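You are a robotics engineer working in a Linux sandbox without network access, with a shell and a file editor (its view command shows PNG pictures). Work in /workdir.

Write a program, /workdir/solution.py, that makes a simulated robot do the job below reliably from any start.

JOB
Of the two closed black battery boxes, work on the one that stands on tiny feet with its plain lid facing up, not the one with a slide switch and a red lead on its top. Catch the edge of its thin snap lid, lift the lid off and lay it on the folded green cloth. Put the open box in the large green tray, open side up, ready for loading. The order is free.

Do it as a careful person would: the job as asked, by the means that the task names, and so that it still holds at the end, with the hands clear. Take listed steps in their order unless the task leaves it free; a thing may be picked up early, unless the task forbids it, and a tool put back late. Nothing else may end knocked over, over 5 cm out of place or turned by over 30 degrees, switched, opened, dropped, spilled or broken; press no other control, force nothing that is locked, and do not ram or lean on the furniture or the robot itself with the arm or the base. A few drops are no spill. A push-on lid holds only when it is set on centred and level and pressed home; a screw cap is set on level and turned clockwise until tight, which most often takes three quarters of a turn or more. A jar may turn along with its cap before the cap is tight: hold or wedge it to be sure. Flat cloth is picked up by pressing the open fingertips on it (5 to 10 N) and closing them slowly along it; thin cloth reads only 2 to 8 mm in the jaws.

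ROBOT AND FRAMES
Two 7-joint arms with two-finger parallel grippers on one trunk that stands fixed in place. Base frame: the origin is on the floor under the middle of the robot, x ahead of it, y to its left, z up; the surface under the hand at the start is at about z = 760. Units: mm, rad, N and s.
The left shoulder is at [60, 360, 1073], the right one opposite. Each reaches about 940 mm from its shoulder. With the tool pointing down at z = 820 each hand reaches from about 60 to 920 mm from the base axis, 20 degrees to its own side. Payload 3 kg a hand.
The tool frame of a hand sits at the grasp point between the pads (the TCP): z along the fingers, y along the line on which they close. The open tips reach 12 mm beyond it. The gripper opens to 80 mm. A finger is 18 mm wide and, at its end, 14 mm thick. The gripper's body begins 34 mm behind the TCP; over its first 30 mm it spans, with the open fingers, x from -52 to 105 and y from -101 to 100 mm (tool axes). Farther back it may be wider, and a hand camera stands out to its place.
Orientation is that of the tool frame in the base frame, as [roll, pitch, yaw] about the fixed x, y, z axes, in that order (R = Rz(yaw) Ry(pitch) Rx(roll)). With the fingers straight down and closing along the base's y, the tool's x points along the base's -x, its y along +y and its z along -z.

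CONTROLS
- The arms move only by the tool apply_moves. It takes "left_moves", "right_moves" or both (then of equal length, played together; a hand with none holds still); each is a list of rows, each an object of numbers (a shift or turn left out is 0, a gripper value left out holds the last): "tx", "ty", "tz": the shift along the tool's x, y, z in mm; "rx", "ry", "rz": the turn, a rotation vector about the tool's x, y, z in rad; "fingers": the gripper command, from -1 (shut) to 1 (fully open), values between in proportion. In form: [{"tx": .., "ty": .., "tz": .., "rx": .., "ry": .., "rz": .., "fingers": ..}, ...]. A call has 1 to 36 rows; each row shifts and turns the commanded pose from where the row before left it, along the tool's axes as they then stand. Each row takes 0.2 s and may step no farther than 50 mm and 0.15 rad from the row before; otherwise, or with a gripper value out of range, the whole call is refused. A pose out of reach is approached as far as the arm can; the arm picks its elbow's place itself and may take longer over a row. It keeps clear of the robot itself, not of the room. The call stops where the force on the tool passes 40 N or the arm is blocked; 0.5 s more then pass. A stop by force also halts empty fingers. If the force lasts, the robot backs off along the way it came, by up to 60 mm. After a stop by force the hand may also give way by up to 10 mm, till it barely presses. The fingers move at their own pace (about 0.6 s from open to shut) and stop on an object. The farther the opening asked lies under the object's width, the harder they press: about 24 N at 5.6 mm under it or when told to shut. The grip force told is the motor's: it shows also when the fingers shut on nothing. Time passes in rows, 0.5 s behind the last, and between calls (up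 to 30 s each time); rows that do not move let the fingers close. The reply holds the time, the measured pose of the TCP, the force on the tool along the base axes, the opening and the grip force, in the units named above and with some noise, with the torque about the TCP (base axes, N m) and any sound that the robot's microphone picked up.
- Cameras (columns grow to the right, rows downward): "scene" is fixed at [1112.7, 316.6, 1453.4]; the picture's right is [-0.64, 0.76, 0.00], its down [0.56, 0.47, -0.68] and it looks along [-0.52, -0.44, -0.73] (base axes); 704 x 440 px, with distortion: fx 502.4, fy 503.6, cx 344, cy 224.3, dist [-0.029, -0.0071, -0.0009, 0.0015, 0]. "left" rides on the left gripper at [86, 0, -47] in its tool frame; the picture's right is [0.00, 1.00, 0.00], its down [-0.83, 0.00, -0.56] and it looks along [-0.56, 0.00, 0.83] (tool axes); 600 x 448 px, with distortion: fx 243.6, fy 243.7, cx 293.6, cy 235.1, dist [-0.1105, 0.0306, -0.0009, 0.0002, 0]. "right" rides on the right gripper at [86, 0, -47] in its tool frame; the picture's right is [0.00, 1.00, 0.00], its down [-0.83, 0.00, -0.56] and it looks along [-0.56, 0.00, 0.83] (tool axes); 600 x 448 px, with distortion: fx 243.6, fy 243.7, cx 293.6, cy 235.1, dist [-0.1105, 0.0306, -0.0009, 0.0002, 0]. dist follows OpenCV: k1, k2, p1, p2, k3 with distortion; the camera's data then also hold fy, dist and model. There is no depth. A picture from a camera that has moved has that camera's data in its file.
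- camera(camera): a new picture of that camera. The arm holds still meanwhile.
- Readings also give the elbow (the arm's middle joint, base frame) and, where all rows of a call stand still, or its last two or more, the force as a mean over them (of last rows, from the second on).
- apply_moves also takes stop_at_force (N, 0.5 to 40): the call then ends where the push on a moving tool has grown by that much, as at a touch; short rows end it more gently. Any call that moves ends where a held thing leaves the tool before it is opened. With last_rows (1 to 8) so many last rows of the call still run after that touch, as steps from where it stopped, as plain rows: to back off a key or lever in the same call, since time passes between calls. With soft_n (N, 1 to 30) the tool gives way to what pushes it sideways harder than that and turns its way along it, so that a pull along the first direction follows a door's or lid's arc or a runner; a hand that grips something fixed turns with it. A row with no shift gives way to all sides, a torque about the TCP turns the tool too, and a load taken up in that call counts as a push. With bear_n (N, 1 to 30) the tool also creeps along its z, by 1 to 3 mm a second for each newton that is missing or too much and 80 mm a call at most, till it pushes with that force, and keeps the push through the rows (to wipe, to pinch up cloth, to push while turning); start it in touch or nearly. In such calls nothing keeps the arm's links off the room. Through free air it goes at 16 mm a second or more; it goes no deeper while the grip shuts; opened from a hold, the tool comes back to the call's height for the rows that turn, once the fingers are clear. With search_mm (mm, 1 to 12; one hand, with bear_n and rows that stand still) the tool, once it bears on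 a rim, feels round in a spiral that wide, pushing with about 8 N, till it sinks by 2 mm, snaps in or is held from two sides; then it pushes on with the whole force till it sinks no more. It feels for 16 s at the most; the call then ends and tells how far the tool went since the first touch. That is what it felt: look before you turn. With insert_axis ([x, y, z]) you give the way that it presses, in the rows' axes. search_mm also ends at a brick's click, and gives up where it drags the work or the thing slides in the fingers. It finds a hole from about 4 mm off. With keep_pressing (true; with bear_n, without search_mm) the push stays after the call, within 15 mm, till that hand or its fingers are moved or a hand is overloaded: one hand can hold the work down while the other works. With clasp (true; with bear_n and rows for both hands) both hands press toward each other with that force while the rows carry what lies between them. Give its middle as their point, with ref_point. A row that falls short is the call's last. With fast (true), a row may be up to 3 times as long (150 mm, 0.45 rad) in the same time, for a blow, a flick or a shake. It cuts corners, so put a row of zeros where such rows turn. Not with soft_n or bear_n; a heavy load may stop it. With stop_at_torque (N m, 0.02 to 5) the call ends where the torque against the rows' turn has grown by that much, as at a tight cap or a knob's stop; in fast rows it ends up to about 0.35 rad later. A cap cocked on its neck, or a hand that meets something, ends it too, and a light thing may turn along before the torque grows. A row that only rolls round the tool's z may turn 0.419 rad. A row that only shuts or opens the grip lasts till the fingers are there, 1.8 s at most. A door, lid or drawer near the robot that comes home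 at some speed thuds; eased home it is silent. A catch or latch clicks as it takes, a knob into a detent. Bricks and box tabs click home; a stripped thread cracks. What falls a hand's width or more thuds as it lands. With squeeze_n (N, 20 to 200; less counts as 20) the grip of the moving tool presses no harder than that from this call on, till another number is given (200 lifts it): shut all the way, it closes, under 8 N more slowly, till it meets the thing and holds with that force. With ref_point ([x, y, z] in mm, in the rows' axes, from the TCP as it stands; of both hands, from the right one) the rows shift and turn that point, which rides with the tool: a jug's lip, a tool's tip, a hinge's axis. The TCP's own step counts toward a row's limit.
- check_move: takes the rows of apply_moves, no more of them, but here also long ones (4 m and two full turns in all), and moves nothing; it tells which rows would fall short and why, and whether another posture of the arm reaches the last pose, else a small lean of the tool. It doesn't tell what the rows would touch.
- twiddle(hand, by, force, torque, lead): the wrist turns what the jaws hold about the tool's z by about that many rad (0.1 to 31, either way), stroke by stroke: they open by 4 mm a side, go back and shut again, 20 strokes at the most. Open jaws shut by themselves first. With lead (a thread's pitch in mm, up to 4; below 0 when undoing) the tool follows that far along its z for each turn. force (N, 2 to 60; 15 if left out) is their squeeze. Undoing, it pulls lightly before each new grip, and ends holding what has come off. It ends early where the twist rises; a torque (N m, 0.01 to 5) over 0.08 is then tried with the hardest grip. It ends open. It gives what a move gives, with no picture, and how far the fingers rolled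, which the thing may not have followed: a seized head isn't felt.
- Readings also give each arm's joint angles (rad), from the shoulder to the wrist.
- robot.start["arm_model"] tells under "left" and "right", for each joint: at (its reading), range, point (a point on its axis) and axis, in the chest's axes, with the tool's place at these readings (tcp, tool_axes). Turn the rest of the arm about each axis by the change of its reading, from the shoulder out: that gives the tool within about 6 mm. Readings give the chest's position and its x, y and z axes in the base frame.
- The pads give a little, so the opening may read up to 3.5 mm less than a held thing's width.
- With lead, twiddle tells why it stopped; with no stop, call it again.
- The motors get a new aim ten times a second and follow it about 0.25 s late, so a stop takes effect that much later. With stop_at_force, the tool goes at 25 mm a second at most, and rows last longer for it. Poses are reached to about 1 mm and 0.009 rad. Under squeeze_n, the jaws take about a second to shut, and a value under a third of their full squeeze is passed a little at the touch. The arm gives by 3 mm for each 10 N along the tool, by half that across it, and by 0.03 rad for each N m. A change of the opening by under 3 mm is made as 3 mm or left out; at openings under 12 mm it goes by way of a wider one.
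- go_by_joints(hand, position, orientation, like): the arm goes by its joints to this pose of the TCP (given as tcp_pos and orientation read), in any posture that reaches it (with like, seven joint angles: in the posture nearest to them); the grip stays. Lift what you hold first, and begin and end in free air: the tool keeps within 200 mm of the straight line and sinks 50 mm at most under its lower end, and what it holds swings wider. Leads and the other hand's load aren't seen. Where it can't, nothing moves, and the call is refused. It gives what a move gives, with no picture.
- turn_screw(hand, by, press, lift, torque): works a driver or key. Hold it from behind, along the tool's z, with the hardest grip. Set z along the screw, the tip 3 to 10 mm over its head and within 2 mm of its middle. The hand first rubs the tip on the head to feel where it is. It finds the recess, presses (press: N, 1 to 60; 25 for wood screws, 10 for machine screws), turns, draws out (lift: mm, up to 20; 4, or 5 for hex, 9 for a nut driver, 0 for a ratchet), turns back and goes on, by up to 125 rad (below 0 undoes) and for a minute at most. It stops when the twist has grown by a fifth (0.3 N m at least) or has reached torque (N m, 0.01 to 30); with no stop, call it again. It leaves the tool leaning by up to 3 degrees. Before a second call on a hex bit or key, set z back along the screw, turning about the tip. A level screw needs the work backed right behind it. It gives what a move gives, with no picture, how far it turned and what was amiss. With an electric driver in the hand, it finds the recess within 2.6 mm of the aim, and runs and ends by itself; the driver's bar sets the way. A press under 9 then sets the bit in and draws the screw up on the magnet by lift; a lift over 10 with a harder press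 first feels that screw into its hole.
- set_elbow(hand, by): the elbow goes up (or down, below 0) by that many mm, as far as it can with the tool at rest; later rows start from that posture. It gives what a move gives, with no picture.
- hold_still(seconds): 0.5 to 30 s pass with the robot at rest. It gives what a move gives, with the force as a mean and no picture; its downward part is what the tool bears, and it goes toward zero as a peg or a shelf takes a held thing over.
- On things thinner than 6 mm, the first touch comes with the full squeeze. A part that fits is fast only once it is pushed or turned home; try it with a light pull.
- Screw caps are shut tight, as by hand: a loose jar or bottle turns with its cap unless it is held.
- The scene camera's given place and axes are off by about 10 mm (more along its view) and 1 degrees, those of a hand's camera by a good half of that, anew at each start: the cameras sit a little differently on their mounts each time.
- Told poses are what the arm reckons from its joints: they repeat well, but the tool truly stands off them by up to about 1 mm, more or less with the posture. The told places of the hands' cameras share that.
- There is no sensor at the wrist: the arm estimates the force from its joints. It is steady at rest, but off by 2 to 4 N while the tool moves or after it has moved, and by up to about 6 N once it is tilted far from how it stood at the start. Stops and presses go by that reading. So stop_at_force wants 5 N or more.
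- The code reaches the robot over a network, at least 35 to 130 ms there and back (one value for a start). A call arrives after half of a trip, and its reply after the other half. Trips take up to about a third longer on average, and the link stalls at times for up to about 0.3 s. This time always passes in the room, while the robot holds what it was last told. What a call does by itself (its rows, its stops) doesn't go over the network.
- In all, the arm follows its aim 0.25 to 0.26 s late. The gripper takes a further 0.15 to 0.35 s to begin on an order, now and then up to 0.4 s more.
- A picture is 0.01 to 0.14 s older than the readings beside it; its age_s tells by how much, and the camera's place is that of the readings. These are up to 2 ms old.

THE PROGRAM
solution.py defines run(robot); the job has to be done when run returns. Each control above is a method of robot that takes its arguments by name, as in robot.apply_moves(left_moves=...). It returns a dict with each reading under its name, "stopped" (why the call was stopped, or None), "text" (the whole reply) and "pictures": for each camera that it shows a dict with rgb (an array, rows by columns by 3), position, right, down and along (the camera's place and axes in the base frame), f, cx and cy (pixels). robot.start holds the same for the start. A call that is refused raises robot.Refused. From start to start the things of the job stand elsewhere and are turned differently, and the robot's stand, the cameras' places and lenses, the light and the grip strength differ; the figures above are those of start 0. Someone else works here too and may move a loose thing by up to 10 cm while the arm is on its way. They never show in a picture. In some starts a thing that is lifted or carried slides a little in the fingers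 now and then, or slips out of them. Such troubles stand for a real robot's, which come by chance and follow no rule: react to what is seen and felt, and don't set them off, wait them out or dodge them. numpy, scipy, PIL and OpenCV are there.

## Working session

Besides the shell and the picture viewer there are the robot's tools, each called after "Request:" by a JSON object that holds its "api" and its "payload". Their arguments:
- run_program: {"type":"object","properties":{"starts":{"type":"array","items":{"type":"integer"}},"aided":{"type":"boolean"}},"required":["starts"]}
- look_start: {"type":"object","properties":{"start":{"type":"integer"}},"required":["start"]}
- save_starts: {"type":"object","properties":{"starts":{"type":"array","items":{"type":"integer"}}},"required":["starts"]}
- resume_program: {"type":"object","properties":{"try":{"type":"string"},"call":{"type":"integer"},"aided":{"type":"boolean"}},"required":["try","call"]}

Start 0 reads:
clock: 0.0
left_tcp_pos: [637.4, 207.8, 1067.3]
left_orientation: [-3.141, 0.002, -3.142]
left_force: [0.0, 0.0, 0.0]
left_torque: [0.0, 0.0, 0.0]
left_finger_gap: 79.9
left_gripper_force: 0.0
left_joint angles: [0.173, 0.15, 0.089, 1.887, -0.016, 1.105, 0.269]
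left_elbow: [185.0, 330.9, 1373.0]
right_tcp_pos: [600.7, -233.6, 1058.9]
right_orientation: [-3.142, 0.0, -3.141]
right_force: [0.0, 0.0, 0.0]
right_torque: [0.0, 0.0, 0.0]
right_finger_gap: 79.9
right_gripper_force: 0.1
right_joint angles: [0.148, 0.035, 0.082, 2.058, -0.003, 1.049, 0.232]
right_elbow: [151.0, -340.0, 1386.2]
chest position: [0.1, -0.2, 1072.9]
chest axes: [[1.0, -0.0002, 0.0], [0.0002, 1.0, 0.0], [0.0, 0.0, 1.0]]
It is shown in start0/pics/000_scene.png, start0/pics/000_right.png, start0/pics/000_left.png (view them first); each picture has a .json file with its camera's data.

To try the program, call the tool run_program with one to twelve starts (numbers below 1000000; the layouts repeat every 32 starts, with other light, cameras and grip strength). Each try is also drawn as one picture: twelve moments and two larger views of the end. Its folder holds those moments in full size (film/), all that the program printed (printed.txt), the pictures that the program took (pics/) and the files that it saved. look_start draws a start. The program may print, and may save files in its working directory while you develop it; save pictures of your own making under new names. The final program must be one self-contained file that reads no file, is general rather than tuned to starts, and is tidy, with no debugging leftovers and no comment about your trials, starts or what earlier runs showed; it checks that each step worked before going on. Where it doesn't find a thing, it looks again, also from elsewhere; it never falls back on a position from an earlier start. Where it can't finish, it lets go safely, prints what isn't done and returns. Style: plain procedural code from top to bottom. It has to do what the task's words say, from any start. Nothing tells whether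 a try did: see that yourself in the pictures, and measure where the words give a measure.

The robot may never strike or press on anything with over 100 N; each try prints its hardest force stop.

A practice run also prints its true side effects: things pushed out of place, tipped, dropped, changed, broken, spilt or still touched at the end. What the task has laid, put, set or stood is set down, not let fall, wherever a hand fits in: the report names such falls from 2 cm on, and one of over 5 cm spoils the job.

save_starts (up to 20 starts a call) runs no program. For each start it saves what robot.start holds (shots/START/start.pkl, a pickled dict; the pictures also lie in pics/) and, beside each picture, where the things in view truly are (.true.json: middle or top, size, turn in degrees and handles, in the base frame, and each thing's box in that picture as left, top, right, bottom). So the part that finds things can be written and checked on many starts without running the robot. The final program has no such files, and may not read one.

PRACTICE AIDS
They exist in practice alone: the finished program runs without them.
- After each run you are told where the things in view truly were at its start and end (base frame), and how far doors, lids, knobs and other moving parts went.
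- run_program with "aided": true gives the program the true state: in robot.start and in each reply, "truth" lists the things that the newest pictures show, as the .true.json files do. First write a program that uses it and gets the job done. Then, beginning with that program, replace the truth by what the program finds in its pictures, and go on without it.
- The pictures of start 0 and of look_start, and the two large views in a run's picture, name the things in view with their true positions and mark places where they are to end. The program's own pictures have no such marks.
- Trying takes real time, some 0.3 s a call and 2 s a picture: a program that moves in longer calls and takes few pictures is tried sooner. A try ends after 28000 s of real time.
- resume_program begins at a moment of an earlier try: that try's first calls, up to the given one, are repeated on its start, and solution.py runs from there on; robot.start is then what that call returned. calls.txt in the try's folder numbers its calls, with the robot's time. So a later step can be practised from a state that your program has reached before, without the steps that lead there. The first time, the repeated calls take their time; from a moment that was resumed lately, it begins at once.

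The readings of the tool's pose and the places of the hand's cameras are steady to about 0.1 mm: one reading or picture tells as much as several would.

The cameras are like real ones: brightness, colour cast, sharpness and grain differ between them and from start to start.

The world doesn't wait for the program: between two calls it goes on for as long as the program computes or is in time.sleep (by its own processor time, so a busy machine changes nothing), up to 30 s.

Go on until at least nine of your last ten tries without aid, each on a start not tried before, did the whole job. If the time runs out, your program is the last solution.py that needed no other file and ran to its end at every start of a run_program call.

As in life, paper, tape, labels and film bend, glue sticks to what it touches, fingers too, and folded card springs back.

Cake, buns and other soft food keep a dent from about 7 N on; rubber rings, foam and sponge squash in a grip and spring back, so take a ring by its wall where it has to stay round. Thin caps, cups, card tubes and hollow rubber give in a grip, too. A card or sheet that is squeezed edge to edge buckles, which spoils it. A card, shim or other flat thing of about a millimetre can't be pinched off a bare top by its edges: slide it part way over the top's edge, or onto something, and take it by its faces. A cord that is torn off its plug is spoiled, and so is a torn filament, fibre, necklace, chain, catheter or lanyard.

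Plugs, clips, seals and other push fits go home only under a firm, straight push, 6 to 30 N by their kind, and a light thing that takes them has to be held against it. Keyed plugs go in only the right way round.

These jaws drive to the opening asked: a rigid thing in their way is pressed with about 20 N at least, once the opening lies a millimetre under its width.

```bash
cd /workdir; ls -laR . | head -50; cat start0/pics/*.json; python3 -V; nproc; free -g
```

```text
.:
total 16
drwxr-xr-x  4 agent agent 4096 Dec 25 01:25 .
drwxr-xr-x 22 root  root  4096 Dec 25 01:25 ..
drwxr-xr-x  2 agent agent 4096 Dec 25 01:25 pics
drwxr-xr-x  3 agent agent 4096 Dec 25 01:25 start0

./pics:
total 8
drwxr-xr-x 2 agent agent 4096 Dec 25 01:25 .
drwxr-xr-x 4 agent agent 4096 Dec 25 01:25 ..

./start0:
total 12
drwxr-xr-x 3 agent agent 4096 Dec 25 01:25 .
drwxr-xr-x 4 agent agent 4096 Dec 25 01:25 ..
drwxr-xr-x 2 agent agent 4096 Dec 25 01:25 pics

./start0/pics:
total 1280
drwxr-xr-x 2 agent agent   4096 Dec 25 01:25 .
drwxr-xr-x 3 agent agent   4096 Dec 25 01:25 ..
-rw-r--r-- 1 agent agent    269 Jan  1  1970 000_left.json
-rw-r--r-- 1 agent agent 371449 Jan  1  1970 000_left.png
-rw-r--r-- 1 agent agent    273 Jan  1  1970 000_right.json
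-rw-r--r-- 1 agent agent 385669 Jan  1  1970 000_right.png
-rw-r--r-- 1 agent agent    274 Jan  1  1970 000_scene.json
-rw-r--r-- 1 agent agent 527321 Jan  1  1970 000_scene.png
{"position": [550.2, 206.9, 1114.6], "right": [0.0005, 1.0, -0.0008], "down": [0.8254, 0.0, 0.5645], "along": [0.5645, -0.001, -0.8254], "f": 243.6, "cx": 293.6, "cy": 235.1, "fy": 243.7, "dist": [-0.1105, 0.0306, -0.0009, 0.0002, 0], "model": "radial", "age_s": 0.095}{"position": [514.8, -234.4, 1105.8], "right": [0.0001, 1.0, -0.0012], "down": [0.8263, 0.0007, 0.5632], "along": [0.5632, -0.001, -0.8263], "f": 243.6, "cx": 293.6, "cy": 235.1, "fy": 243.7, "dist": [-0.1105, 0.0306, -0.0009, 0.0002, 0], "model": "radial", "age_s": 0.088}{"position": [1112.7, 316.6, 1453.4], "right": [-0.6447, 0.7644, 0.0], "down": [0.5581, 0.4706, -0.6834], "along": [-0.5224, -0.4406, -0.73], "f": 502.4, "cx": 344.0, "cy": 224.3, "fy": 503.6, "dist": [-0.029, -0.0071, -0.0009, 0.0015, 0], "model": "radial", "age_s": 0.102}Python 3.13.15
2
               total        used        free      shared  buff/cache   available
Mem:               3           0           3           0           0           3
Swap:              0           0           0
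```

View /workdir/start0/pics/000_scene.png

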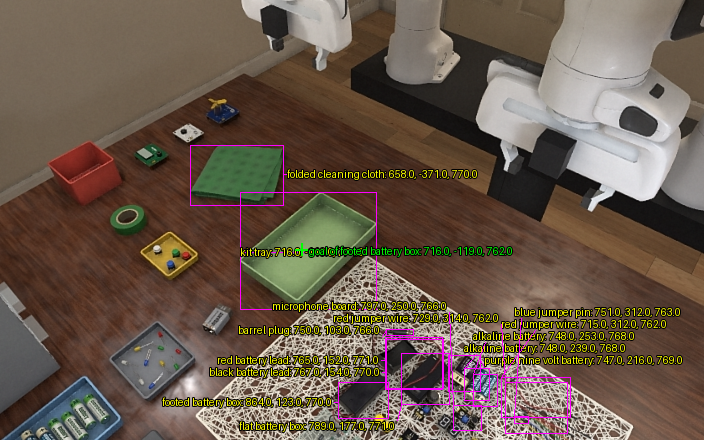

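View /workdir/start0/pics/000_right.png

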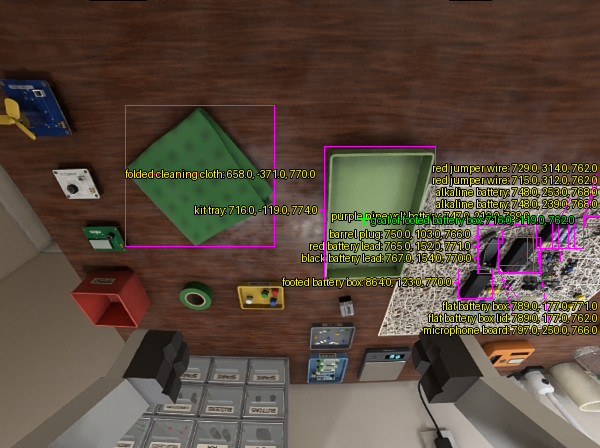

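View /workdir/start0/pics/000_left.png

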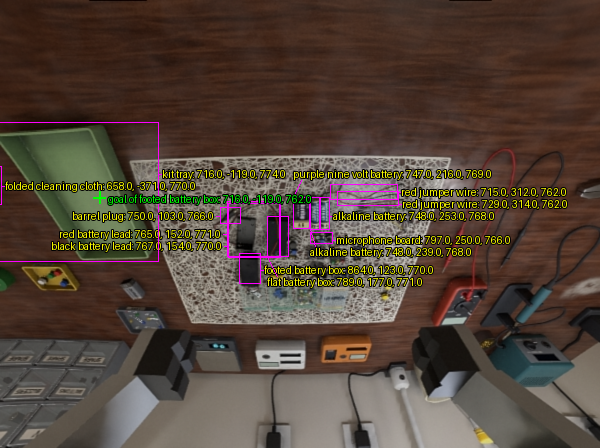

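Request:
{"api": "save_starts", "payload": {"starts": [0,1,2,3,4,5,6,7,8,9,10,11,12,13,14,15]}}

```text
shots/0: start.pkl, pics/000_scene.true.json, pics/000_right.true.json, pics/000_left.true.json
shots/1: start.pkl, pics/000_scene.true.json, pics/000_right.true.json, pics/000_left.true.json
shots/2: start.pkl, pics/000_scene.true.json, pics/000_right.true.json, pics/000_left.true.json
shots/3: start.pkl, pics/000_scene.true.json, pics/000_right.true.json, pics/000_left.true.json
shots/4: start.pkl, pics/000_scene.true.json, pics/000_right.true.json, pics/000_left.true.json
shots/5: start.pkl, pics/000_scene.true.json, pics/000_right.true.json, pics/000_left.true.json
shots/6: start.pkl, pics/000_scene.true.json, pics/000_right.true.json, pics/000_left.true.json
shots/7: start.pkl, pics/000_scene.true.json, pics/000_right.true.json, pics/000_left.true.json
shots/8: start.pkl, pics/000_scene.true.json, pics/000_right.true.json, pics/000_left.true.json
shots/9: start.pkl, pics/000_scene.true.json, pics/000_right.true.json, pics/000_left.true.json
shots/10: start.pkl, pics/000_scene.true.json, pics/000_right.true.json, pics/000_left.true.json
shots/11: start.pkl, pics/000_scene.true.json, pics/000_right.true.json, pics/000_left.true.json
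shots/12: start.pkl, pics/000_scene.true.json, pics/000_right.true.json, pics/000_left.true.json
shots/13: start.pkl, pics/000_scene.true.json, pics/000_right.true.json, pics/000_left.true.json
shots/14: start.pkl, pics/000_scene.true.json, pics/000_right.true.json, pics/000_left.true.json
shots/15: start.pkl, pics/000_scene.true.json, pics/000_right.true.json, pics/000_left.true.json
```

```bash
cd /workdir; ls -R shots/0; cat shots/0/pics/000_scene.true.json; echo; cat shots/0/pics/000_left.true.json; python3 -c "
import pickle
s=pickle.load(open('shots/0/start.pkl','rb'))
for k,v in s.items():
    if k=='pictures':
        for c,p in v.items(): print(c,{a:(b.shape if a=='rgb' else b) for a,b in p.items()})
    else: print(k,v)
"
```

```text
shots/0:
pics
start.pkl

shots/0/pics:
000_left.json
000_left.png
000_left.true.json
000_right.json
000_right.png
000_right.true.json
000_scene.json
000_scene.png
000_scene.true.json
{"time_s": 0.0, "things": [{"name": "footed battery box", "centre": [864.0, 123.0, 770.0], "size": [33.0, 68.0, 17.0], "yaw": -94.0, "tilt": 0, "foot_top_z": [761.0, 778.0], "box": [338, 382, 388, 418]}, {"name": "folded cleaning cloth", "centre": [658.0, -371.0, 770.0], "size": [161.0, 168.0, 20.0], "yaw": -149.0, "tilt": 0, "foot_top_z": [759.0, 781.0], "box": [190, 145, 283, 205]}, {"name": "kit tray", "top": [716.0, -119.0, 762.0], "size": [208.0, 128.0], "yaw": 2.0}, {"name": "purple nine volt battery", "centre": [747.0, 216.0, 769.0], "size": [26.0, 48.0, 17.0], "yaw": -89.0, "tilt": 0, "foot_top_z": [761.0, 778.0], "box": [448, 355, 480, 391]}, {"name": "alkaline battery", "centre": [748.0, 239.0, 768.0], "size": [50.0, 14.0, 14.0], "yaw": 3.0, "tilt": 0, "foot_top_z": [761.0, 775.0], "box": [464, 368, 489, 400]}, {"name": "alkaline battery",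 "centre": [748.0, 253.0, 768.0], "size": [50.0, 14.0, 14.0], "yaw": 3.0, "tilt": 0, "foot_top_z": [761.0, 775.0], "box": [473, 374, 497, 406]}, {"name": "red battery lead", "centre": [765.0, 152.0, 771.0], "corners": [[826.0, 164.0, 775.0], [756.0, 180.0, 780.0], [728.0, 151.0, 762.0], [776.0, 94.0, 763.0]], "top_z": 781.0, "box": [385, 337, 442, 389]}, {"name": "black battery lead", "centre": [767.0, 154.0, 770.0], "corners": [[826.0, 162.0, 775.0], [755.0, 182.0, 778.0], [732.0, 159.0, 762.0], [777.0, 96.0, 763.0]], "top_z": 781.0, "box": [386, 339, 443, 388]}, {"name": "red jumper wire", "centre": [715.0, 312.0, 762.0], "corners": [[714.0, 260.0, 763.0], [703.0, 363.0, 763.0], [703.0, 363.0, 763.0], [714.0, 260.0, 763.0]], "top_z": 764.0, "box": [501, 377, 570, 417]}, {"name": "kit tray", "centre": [716.0, -119.0, 774.0], "size": [216.0, 136.0, 28.0], "yaw": 2.0, "tilt": 0, "foot_top_z": [760.0, 788.0], "box": [240, 192, 376, 309]}, {"name": "red jumper wire", "centre": [729.0, 314.0, 762.0], "corners": [[727.0, 369.0, 763.0], [727.0, 369.0, 763.0], [710.0, 274.0, 763.0], [726.0, 274.0, 762.0]], "top_z": 763.0, "box": [505, 382, 567, 433]}, {"name": "barrel plug", "centre": [750.0, 103.0, 766.0], "size": [10.0, 10.0, 42.0], "yaw": 123.0, "tilt": 90, "foot_top_z": [761.0, 771.0], "box": [386, 329, 413, 335]}, {"name": "flat battery box", "centre": [789.0, 177.0, 771.0], "size": [33.0, 70.0, 15.0], "yaw": 86.0, "tilt": 180, "foot_top_z": [763.0, 779.0], "box": [401, 353, 449, 404]}, {"name": "blue jumper pin", "centre": [751.0, 312.0, 763.0], "size": [19.0, 3.0, 3.0], "yaw": -77.0, "tilt": 0, "foot_top_z": [761.0, 764.0], "box": [514, 416, 528, 423]}, {"name": "flat battery box lid", "centre": [789.0, 177.0, 762.0], "size": [33.0, 70.0, 2.0], "yaw": 86.0, "tilt": 180,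 "foot_top_z": [761.0, 763.0], "handles": [[789.0, 177.0, 762.0]]}, {"name": "microphone board", "centre": [797.0, 250.0, 766.0], "size": [37.0, 20.0, 9.0], "yaw": -90.0, "tilt": 0, "foot_top_z": [761.0, 770.0], "box": [453, 405, 481, 430]}]}
{"time_s": 0.0, "things": [{"name": "footed battery box", "centre": [864.0, 123.0, 770.0], "size": [33.0, 68.0, 17.0], "yaw": -94.0, "tilt": 0, "foot_top_z": [761.0, 778.0], "box": [239, 253, 260, 283]}, {"name": "folded cleaning cloth", "centre": [658.0, -371.0, 770.0], "size": [161.0, 168.0, 20.0], "yaw": -149.0, "tilt": 0, "foot_top_z": [759.0, 781.0], "box": [-22, 166, 1, 204]}, {"name": "kit tray", "top": [716.0, -119.0, 762.0], "size": [208.0, 128.0], "yaw": 2.0}, {"name": "purple nine volt battery", "centre": [747.0, 216.0, 769.0], "size": [26.0, 48.0, 17.0], "yaw": -89.0, "tilt": 0, "foot_top_z": [761.0, 778.0], "box": [293, 197, 309, 228]}, {"name": "alkaline battery", "centre": [748.0, 239.0, 768.0], "size": [50.0, 14.0, 14.0], "yaw": 3.0, "tilt": 0, "foot_top_z": [761.0, 775.0], "box": [310, 197, 320, 229]}, {"name": "alkaline battery", "centre": [748.0, 253.0, 768.0], "size": [50.0, 14.0, 14.0], "yaw": 3.0, "tilt": 0, "foot_top_z": [761.0, 775.0], "box": [319, 197, 329, 229]}, {"name": "red battery lead", "centre": [765.0, 152.0, 771.0], "corners": [[826.0, 164.0, 775.0], [756.0, 180.0, 780.0], [728.0, 151.0, 762.0], [776.0, 94.0, 763.0]], "top_z": 781.0, "box": [227, 201, 279, 256]}, {"name": "black battery lead", "centre": [767.0, 154.0, 770.0], "corners": [[826.0, 162.0, 775.0], [755.0, 182.0, 778.0], [732.0, 159.0, 762.0], [777.0, 96.0, 763.0]], "top_z": 781.0, "box": [228, 203, 280, 257]}, {"name": "red jumper wire", "centre": [715.0, 312.0, 762.0], "corners": [[714.0, 260.0, 763.0], [703.0, 363.0, 763.0], [703.0, 363.0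, 763.0], [714.0, 260.0, 763.0]], "top_z": 764.0, "box": [330, 184, 397, 199]}, {"name": "kit tray", "centre": [716.0, -119.0, 774.0], "size": [216.0, 136.0, 28.0], "yaw": 2.0, "tilt": 0, "foot_top_z": [760.0, 788.0], "box": [-6, 122, 158, 261]}, {"name": "red jumper wire", "centre": [729.0, 314.0, 762.0], "corners": [[727.0, 369.0, 763.0], [727.0, 369.0, 763.0], [710.0, 274.0, 763.0], [726.0, 274.0, 762.0]], "top_z": 763.0, "box": [337, 191, 398, 205]}, {"name": "barrel plug", "centre": [750.0, 103.0, 766.0], "size": [10.0, 10.0, 42.0], "yaw": 123.0, "tilt": 90, "foot_top_z": [761.0, 771.0], "box": [220, 207, 240, 223]}, {"name": "flat battery box", "centre": [789.0, 177.0, 771.0], "size": [33.0, 70.0, 15.0], "yaw": 86.0, "tilt": 180, "foot_top_z": [763.0, 779.0], "box": [267, 216, 288, 256]}, {"name": "blue jumper pin", "centre": [751.0, 312.0, 763.0], "size": [19.0, 3.0, 3.0], "yaw": -77.0, "tilt": 0, "foot_top_z": [761.0, 764.0]}, {"name": "flat battery box lid", "centre": [789.0, 177.0, 762.0], "size": [33.0, 70.0, 2.0], "yaw": 86.0, "tilt": 180, "foot_top_z": [761.0, 763.0], "handles": [[789.0, 177.0, 762.0]]}, {"name": "microphone board", "centre": [797.0, 250.0, 766.0], "size": [37.0, 20.0, 9.0], "yaw": -90.0, "tilt": 0, "foot_top_z": [761.0, 770.0], "box": [310, 232, 332, 243]}]}stopped None
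text clock: 0.0
left_tcp_pos: [637.4, 207.8, 1067.3]
left_orientation: [-3.141, 0.002, -3.142]
left_force: [0.0, 0.0, 0.0]
left_torque: [0.0, 0.0, 0.0]
left_finger_gap: 79.9
left_gripper_force: 0.0
left_joint angles: [0.173, 0.15, 0.089, 1.887, -0.016, 1.105, 0.269]
left_elbow: [185.0, 330.9, 1373.0]
right_tcp_pos: [600.7, -233.6, 1058.9]
right_orientation: [-3.142, 0.0, -3.141]
right_force: [0.0, 0.0, 0.0]
right_torque: [0.0, 0.0, 0.0]
right_finger_gap: 79.9
right_gripper_force: 0.1
right_joint angles: [0.148, 0.035, 0.082, 2.058, -0.003, 1.049, 0.232]
right_elbow: [151.0, -340.0, 1386.2]
chest position: [0.1, -0.2, 1072.9]
chest axes: [[1.0, -0.0002, 0.0], [0.0002, 1.0, 0.0], [0.0, 0.0, 1.0]]
clock 0.0
left_tcp_pos [637.4, 207.8, 1067.3]
left_orientation [-3.141, 0.002, -3.142]
left_force [0.0, 0.0, 0.0]
left_torque [0.0, 0.0, 0.0]
left_finger_gap 79.9
left_gripper_force 0.0
left_joint angles [0.173, 0.15, 0.089, 1.887, -0.016, 1.105, 0.269]
left_elbow [185.0, 330.9, 1373.0]
right_tcp_pos [600.7, -233.6, 1058.9]
right_orientation [-3.142, 0.0, -3.141]
right_force [0.0, 0.0, 0.0]
right_torque [0.0, 0.0, 0.0]
right_finger_gap 79.9
right_gripper_force 0.1
right_joint angles [0.148, 0.035, 0.082, 2.058, -0.003, 1.049, 0.232]
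right_elbow [151.0, -340.0, 1386.2]
chest position [0.1, -0.2, 1072.9]
chest axes [[1.0, -0.0002, 0.0], [0.0002, 1.0, 0.0], [0.0, 0.0, 1.0]]
scene {'position': array([1112.7,  316.6, 1453.4]), 'right': array([-0.6447,  0.7644,  0.    ]), 'down': array([ 0.5581,  0.4706, -0.6834]), 'along': array([-0.5224, -0.4406, -0.73  ]), 'f': 502.4, 'cx': 344.0, 'cy': 224.3, 'fy': 503.6, 'dist': array([-0.029 , -0.0071, -0.0009,  0.0015,  0.    ]), 'model': 'radial', 'age_s': 0.102, 'rgb': (440, 704, 3)}
right {'position': array([ 514.8, -234.4, 1105.8]), 'right': array([ 1.0e-04,  1.0e+00, -1.2e-03]), 'down': array([8.263e-01, 7.000e-04, 5.632e-01]), 'along': array([ 0.5632, -0.001 , -0.8263]), 'f': 243.6, 'cx': 293.6, 'cy': 235.1, 'fy': 243.7, 'dist': array([-0.1105,  0.0306, -0.0009,  0.0002,  0.    ]), 'model': 'radial', 'age_s': 0.088, 'rgb': (448, 600, 3)}
left {'position': array([ 550.2,  206.9, 1114.6]), 'right': array([ 5.e-04,  1.e+00, -8.e-04]), 'down': array([0.8254, 0.    , 0.5645]), 'along': array([ 0.5645, -0.001 , -0.8254]), 'f': 243.6, 'cx': 293.6, 'cy': 235.1, 'fy': 243.7, 'dist': array([-0.1105,  0.0306, -0.0009,  0.0002,  0.    ]), 'model': 'radial', 'age_s': 0.095, 'rgb': (448, 600, 3)}
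arm_model {'left': {'at': [0.17296, 0.15045, 0.08936, 1.88688, -0.01571, 1.1041, 0.26843], 'range': [[-2.86234, 2.86234], [-1.72788, 1.72788], [-2.86234, 2.86234], [0.10472, 3.03687], [-2.86234, 2.86234], [-0.57596, 3.12414], [-3.64774, 2.07694]], 'point': [[60.0, 360.0, 0.0], [60.0, 360.0, 0.0], [106.7, 351.8, 312.4], [185.4, 330.6, 300.1], [552.3, 231.1, 201.3], [552.3, 231.1, 201.3], [637.2, 207.9, 94.4]], 'axis': [[0.0, 0.0, -1.0], [0.1721, 0.9851, 0.0], [-0.1476, 0.0258, -0.9887], [0.2583, 0.966, -0.0134], [-0.8615, 0.2366, 0.4493], [0.2651, 0.9642, 0.0006], [-0.0009, -0.0004, 1.0]], 'slides': [False, False, False, False, False, False, False], 'tcp': [637.3, 207.9, -5.6], 'tool_axes': [[-1.0, -0.0001, -0.0009], [-0.0001, 1.0, 0.0004], [0.0009, 0.0004, -1.0]]}, 'right': {'at': [0.14853, 0.03473, 0.08221, 2.05809, -0.00332, 1.04894, 0.23178], 'range': [[-2.86234, 2.86234], [-1.72788, 1.72788], [-2.86234, 2.86234], [0.10472, 3.03687], [-2.86234, 2.86234], [-0.57596, 3.12414], [-3.64774, 2.07694]], 'point': [[60.0, -360.0, 0.0], [60.0, -360.0, 0.0], [70.9, -358.4, 315.8], [151.1, -339.5, 312.9], [515.1, -253.7, 193.0], [515.1, -253.7, 193.0], [600.8, -233.4, 86.0]], 'axis': [[0.0, 0.0, 1.0], [-0.148, 0.989, 0.0], [0.0344, 0.0051, 0.9994], [-0.2286, 0.9735, 0.0029], [0.8436, 0.1995, -0.4986], [-0.2302, 0.9731, 0.0], [-0.0001, 0.0, -1.0]], 'slides': [False, False, False, False, False, False, False], 'tcp': [600.8, -233.4, -14.0], 'tool_axes': [[-1.0, -0.0005, 0.0002], [-0.0005, 1.0, 0.0], [-0.0001, 0.0, -1.0]]}}
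```

Request:
{"api": "save_starts", "payload": {"starts": [16,17,18,19,20,21,22,23,24,25,26,27,28,29,30,31]}}

```text
shots/16: start.pkl, pics/000_scene.true.json, pics/000_right.true.json, pics/000_left.true.json
shots/17: start.pkl, pics/000_scene.true.json, pics/000_right.true.json, pics/000_left.true.json
shots/18: start.pkl, pics/000_scene.true.json, pics/000_right.true.json, pics/000_left.true.json
shots/19: start.pkl, pics/000_scene.true.json, pics/000_right.true.json, pics/000_left.true.json
shots/20: start.pkl, pics/000_scene.true.json, pics/000_right.true.json, pics/000_left.true.json
shots/21: start.pkl, pics/000_scene.true.json, pics/000_right.true.json, pics/000_left.true.json
shots/22: start.pkl, pics/000_scene.true.json, pics/000_right.true.json, pics/000_left.true.json
shots/23: start.pkl, pics/000_scene.true.json, pics/000_right.true.json, pics/000_left.true.json
shots/24: start.pkl, pics/000_scene.true.json, pics/000_right.true.json, pics/000_left.true.json
shots/25: start.pkl, pics/000_scene.true.json, pics/000_right.true.json, pics/000_left.true.json
shots/26: start.pkl, pics/000_scene.true.json, pics/000_right.true.json, pics/000_left.true.json
shots/27: start.pkl, pics/000_scene.true.json, pics/000_right.true.json, pics/000_left.true.json
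shots/28: start.pkl, pics/000_scene.true.json, pics/000_right.true.json, pics/000_left.true.json
shots/29: start.pkl, pics/000_scene.true.json, pics/000_right.true.json, pics/000_left.true.json
shots/30: start.pkl, pics/000_scene.true.json, pics/000_right.true.json, pics/000_left.true.json
shots/31: start.pkl, pics/000_scene.true.json, pics/000_right.true.json, pics/000_left.true.json
```

```bash
cd /workdir; cat > truth.py <<'E'
import json,glob,pickle
def things(d):
    out={}
    for f in sorted(glob.glob(d+'/pics/000_*.true.json')):
        for t in json.load(open(f))['things']:
            if 'centre' in t: out.setdefault(t['name'],t)
    return out
if __name__=='__main__':
    names=set()
    for s in range(32):
        T=things(f'shots/{s}'); names|=set(T)
        st=pickle.load(open(f'shots/{s}/start.pkl','rb'))
        r=f'{s:2d} '
        for n in ['footed battery box','flat battery box','folded cleaning cloth','kit tray']:
            t=T.get(n)
            r+= (f"{[int(v) for v in t['centre']]} {t['yaw']:.0f} {[int(v) for v in t['size']]}| " if t else 'none | ')
        print(r)
        print('      ',st['left_tcp_pos'],st['right_tcp_pos'],st['chest position'],st['pictures']['scene']['position'], [ (n,T[n]) for n in T if 'footed' in n and 'lid' in n])
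    print(names)
E
python3 truth.py
```

```text
 0 [864, 123, 770] -94 [33, 68, 17]| [789, 177, 771] 86 [33, 70, 15]| [658, -371, 770] -149 [161, 168, 20]| [716, -119, 774] 2 [216, 136, 28]| 
       [637.4, 207.8, 1067.3] [600.7, -233.6, 1058.9] [0.1, -0.2, 1072.9] [1112.7  316.6 1453.4] []
 1 [814, 123, 770] -94 [33, 68, 17]| none | [651, -384, 770] 9 [161, 168, 20]| none | 
       [535.6, 289.6, 1029.6] [482.9, -244.6, 1005.1] [-0.1, 0.2, 1073.0] [ 927.3  474.8 1503.5] []
 2 [814, 123, 770] -94 [33, 68, 17]| [739, 177, 771] 86 [33, 70, 15]| [627, -398, 770] 166 [161, 168, 20]| none | 
       [601.1, 240.6, 1007.7] [581.7, -260.3, 1056.0] [0.1, 0.2, 1073.0] [ 865.4 -679.2 1533.9] []
 3 [814, 123, 770] -94 [33, 68, 17]| none | [614, -336, 770] -121 [161, 168, 20]| [651, -131, 774] -176 [216, 136, 28]| 
       [533.6, 173.2, 1038.0] [575.2, -288.4, 990.4] [0.1, -0.0, 1073.0] [1105.2 -559.8 1396.2] []
 4 [764, 123, 770] -94 [33, 68, 17]| [689, 178, 771] 86 [33, 70, 15]| [551, -387, 770] -177 [161, 168, 20]| [551, -156, 774] 173 [216, 136, 28]| 
       [608.8, 180.2, 1012.8] [595.1, -211.0, 981.8] [-0.0, 0.0, 1072.9] [ 856.4 -804.7 1330.3] []
 5 [864, 123, 770] -94 [33, 68, 17]| [789, 177, 771] 86 [33, 70, 15]| [704, -371, 770] -55 [161, 168, 20]| [660, -160, 774] -171 [216, 136, 28]| 
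       [574.0, 172.1, 1026.2] [486.2, -246.2, 1014.7] [0.0, 0.0, 1072.9] [ 962.4  255.  1576.6] []
 6 [864, 173, 770] -94 [33, 68, 17]| none | [633, -305, 770] 68 [161, 168, 20]| [709, -86, 774] 166 [216, 136, 28]| 
       [351.2, 662.5, 1029.1] [524.5, -157.5, 1046.0] [0.0, -0.0, 1072.9] [ 869.5  780.6 1701.9] []
 7 [814, 173, 770] -94 [33, 68, 17]| [739, 227, 771] 86 [33, 70, 15]| [601, -346, 770] -113 [161, 168, 20]| [583, -90, 775] -90 [216, 136, 28]| 
       [579.6, 241.1, 1009.6] [516.3, -218.8, 964.5] [0.0, 0.0, 1073.1] [1042.4 -613.8 1400. ] []
 8 [764, 123, 770] -94 [33, 68, 17]| none | [612, -357, 770] -75 [161, 168, 20]| none | 
       [558.9, 305.3, 971.2] [481.8, -241.6, 980.3] [0.0, 0.0, 1073.1] [ 780.9 -800.  1370. ] []
 9 [864, 173, 770] -94 [33, 68, 17]| [789, 227, 771] 86 [33, 70, 15]| [689, -334, 770] -67 [161, 168, 20]| [648, -88, 775] -154 [216, 136, 28]| 
       [632.3, 238.5, 1040.4] [582.2, -230.4, 1037.5] [-0.1, 0.1, 1073.0] [1016.   478.9 1400. ] []
10 [864, 123, 770] -94 [33, 68, 17]| none | [690, -407, 770] -75 [161, 168, 20]| [674, -194, 774] -5 [216, 136, 28]| 
       [496.2, 183.7, 967.6] [552.7, -308.0, 971.9] [0.1, 0.1, 1073.0] [ 631.8  397.9 1542.4] []
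11 [864, 123, 770] -94 [33, 68, 17]| [789, 178, 771] 86 [33, 70, 15]| [695, -375, 770] -60 [161, 168, 20]| none | 
       [573.5, 182.2, 983.7] [538.4, -290.2, 1007.8] [-0.0, 0.1, 1072.9] [1086.8  409.1 1361.5] []
12 [814, 123, 770] -94 [33, 68, 17]| none | [643, -370, 770] 65 [161, 168, 20]| [625, -153, 774] -6 [216, 136, 28]| 
       [464.2, 720.2, 966.7] [477.4, -228.6, 1028.3] [-0.0, 0.2, 1073.0] [ 869.7  931.5 1570.7] []
13 [864, 173, 770] -94 [33, 68, 17]| none | [663, -333, 770] 63 [161, 168, 20]| [633, -90, 775] -90 [216, 136, 28]| 
       [572.8, 344.9, 1032.8] [507.3, -220.0, 1024.0] [-0.0, -0.1, 1072.9] [ 890.8  405.2 1630.1] []
14 [814, 123, 770] -94 [33, 68, 17]| none | [657, -409, 770] -64 [161, 168, 20]| [616, -150, 775] -81 [216, 136, 28]| 
       [590.4, 261.8, 1043.8] [535.2, -262.2, 1028.4] [-0.0, -0.1, 1072.9] [ 880.5 -746.8 1486.2] []
15 [864, 173, 770] -94 [33, 68, 17]| [789, 227, 771] 86 [33, 70, 15]| [631, -341, 770] 1 [161, 168, 20]| [648, -85, 774] 154 [216, 136, 28]| 
       [589.5, 235.6, 988.6] [624.5, -260.9, 995.8] [-0.1, 0.1, 1073.1] [1107.2 -559.1 1436.6] []
16 [814, 123, 770] -94 [33, 68, 17]| none | [666, -308, 770] 16 [161, 168, 20]| [655, -101, 775] 179 [216, 136, 28]| 
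       [632.5, 289.4, 1073.4] [581.1, -185.8, 1030.7] [-0.1, 0.1, 1073.1] [ 301.5  545.  1405.5] []
17 [814, 123, 770] -94 [33, 68, 17]| none | [645, -388, 770] 121 [161, 168, 20]| [654, -141, 774] 24 [216, 136, 28]| 
       [533.5, 208.5, 1067.9] [549.4, -259.5, 983.8] [0.0, 0.2, 1073.0] [ 871.2 -576.2 1601.3] []
18 [764, 173, 770] -94 [33, 68, 17]| [689, 227, 771] 86 [33, 70, 15]| [583, -340, 770] 46 [161, 168, 20]| [595, -110, 774] 166 [216, 136, 28]| 
       [526.2, 259.7, 1018.4] [485.3, -207.8, 968.6] [-0.1, -0.0, 1073.1] [1088.  -475.3 1473.5] []
19 [764, 173, 770] -94 [33, 68, 17]| [689, 227, 771] 86 [33, 70, 15]| [601, -326, 770] -61 [161, 168, 20]| [575, -88, 775] 93 [216, 136, 28]| 
       [617.5, 303.7, 1062.7] [538.3, -142.6, 998.0] [-0.0, -0.2, 1072.8] [ 722.4 -621.5 1560.7] []
20 [864, 73, 770] -94 [33, 68, 17]| [789, 127, 771] 86 [33, 70, 15]| [638, -422, 770] -83 [161, 168, 20]| [699, -209, 774] -171 [216, 136, 28]| 
       [605.7, 149.7, 965.8] [556.5, -239.6, 977.2] [0.0, -0.0, 1073.1] [1029.9 -739.2 1394.1] []
21 [864, 123, 770] -94 [33, 68, 17]| none | [670, -369, 770] -71 [161, 168, 20]| [633, -140, 775] -90 [216, 136, 28]| 
       [522.1, 193.7, 1046.0] [525.4, -267.3, 1031.4] [-0.0, -0.1, 1072.9] [1079.2  526.  1787.6] []
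22 [764, 173, 770] -94 [33, 68, 17]| none | [541, -343, 770] 157 [161, 168, 20]| [590, -65, 774] 3 [216, 136, 28]| 
       [480.2, 247.8, 1023.8] [551.2, -162.5, 992.3] [0.0, -0.0, 1072.9] [1054.  -211.  1582.7] []
23 [864, 123, 770] -94 [33, 68, 17]| none | [702, -411, 770] -90 [161, 168, 20]| none | 
       [637.7, 278.5, 1006.3] [493.7, -283.6, 1033.9] [-0.1, -0.2, 1073.0] [1005.8  461.2 1488.8] []
24 [814, 123, 770] -94 [33, 68, 17]| [739, 177, 771] 86 [33, 70, 15]| [583, -399, 770] -171 [161, 168, 20]| [698, -115, 775] -172 [216, 136, 28]| 
       [607.1, 197.4, 1057.7] [542.5, -259.3, 981.9] [-0.0, -0.1, 1073.0] [1017.9  342.1 1456.7] []
25 [814, 123, 770] -94 [33, 68, 17]| [739, 177, 771] 86 [33, 70, 15]| [653, -385, 770] -62 [161, 168, 20]| [617, -128, 775] -109 [216, 136, 28]| 
       [597.3, 229.4, 1066.1] [559.2, -259.6, 1014.0] [0.1, 0.0, 1073.0] [ 847.3 -839.9 1340.3] []
26 [814, 123, 770] -94 [33, 68, 17]| [739, 177, 771] 86 [33, 70, 15]| [644, -377, 770] 126 [161, 168, 20]| none | 
       [613.5, 195.8, 988.1] [607.7, -332.8, 1010.1] [-0.1, -0.1, 1073.0] [ 869.8  467.8 1425.2] []
27 [864, 123, 770] -94 [33, 68, 17]| none | [684, -391, 770] -101 [161, 168, 20]| none | 
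       [634.9, 265.0, 985.0] [626.0, -284.9, 1018.4] [-0.1, 0.0, 1073.0] [1190.6 -364.2 1574.5] []
28 [864, 73, 770] -94 [33, 68, 17]| none | [656, -447, 770] -116 [161, 168, 20]| [689, -171, 775] -27 [216, 136, 28]| 
       [613.7, 223.8, 997.4] [517.5, -279.6, 970.6] [-0.0, 0.0, 1073.0] [ 882.3 -778.6 1487.7] []
29 [814, 73, 770] -94 [33, 68, 17]| none | [651, -453, 770] -93 [161, 168, 20]| [607, -196, 775] 94 [216, 136, 28]| 
       [557.9, 229.1, 982.5] [593.0, -327.7, 1008.5] [-0.0, -0.1, 1072.9] [1048.   585.2 1791.6] []
30 [864, 73, 770] -94 [33, 68, 17]| none | [660, -418, 770] -86 [161, 168, 20]| [633, -190, 775] -90 [216, 136, 28]| 
       [551.8, 222.2, 995.6] [520.8, -235.8, 983.3] [-0.1, 0.0, 1073.0] [ 771.1 -816.7 1433.6] []
31 [814, 173, 770] -94 [33, 68, 17]| [739, 227, 771] 86 [33, 70, 15]| [646, -319, 770] 94 [161, 168, 20]| [583, -90, 775] -90 [216, 136, 28]| 
       [527.2, 213.7, 1020.2] [568.2, -205.0, 1059.0] [-0.2, 0.0, 1073.0] [1024.1 -678.9 1329.8] []
{'microphone board', 'orange jumper wire', 'red probe lead', 'black holder lead', 'propeller', 'black jumper wire', 'green jumper wire', 'orange jumper pin', 'nine volt holder', 'alkaline battery', 'red probe', 'black battery lead', 'motor module', 'digit display', 'yellow jumper pin', 'blue jumper wire', 'red button cap', 'black probe', 'red jumper pin', 'flat battery box', 'red jumper wire', 'yellow jumper wire', 'lamp module', 'black probe lead', 'footed battery box', 'practice board', 'barrel plug', 'pliers', 'flat box plug', 'green button cap', 'flat battery box lid', 'red battery lead', 'white jumper wire', 'folded cleaning cloth', 'purple nine volt battery', 'black jumper pin', 'push button', 'blue jumper pin', 'gas sensor', 'cross screwdriver', 'kit tray'}
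```

```bash
cd /workdir; python3 -c "
import cv2,numpy as np
for c in ['scene','left','right']:
    ims=[cv2.imread(f'shots/{s}/pics/000_{c}.png') for s in range(6)]
    cv2.imwrite(f'pics/m_{c}.png',np.vstack([np.hstack(ims[:3]),np.hstack(ims[3:])]))
"; pip list 2>/dev/null
```

```text
(no output)
```

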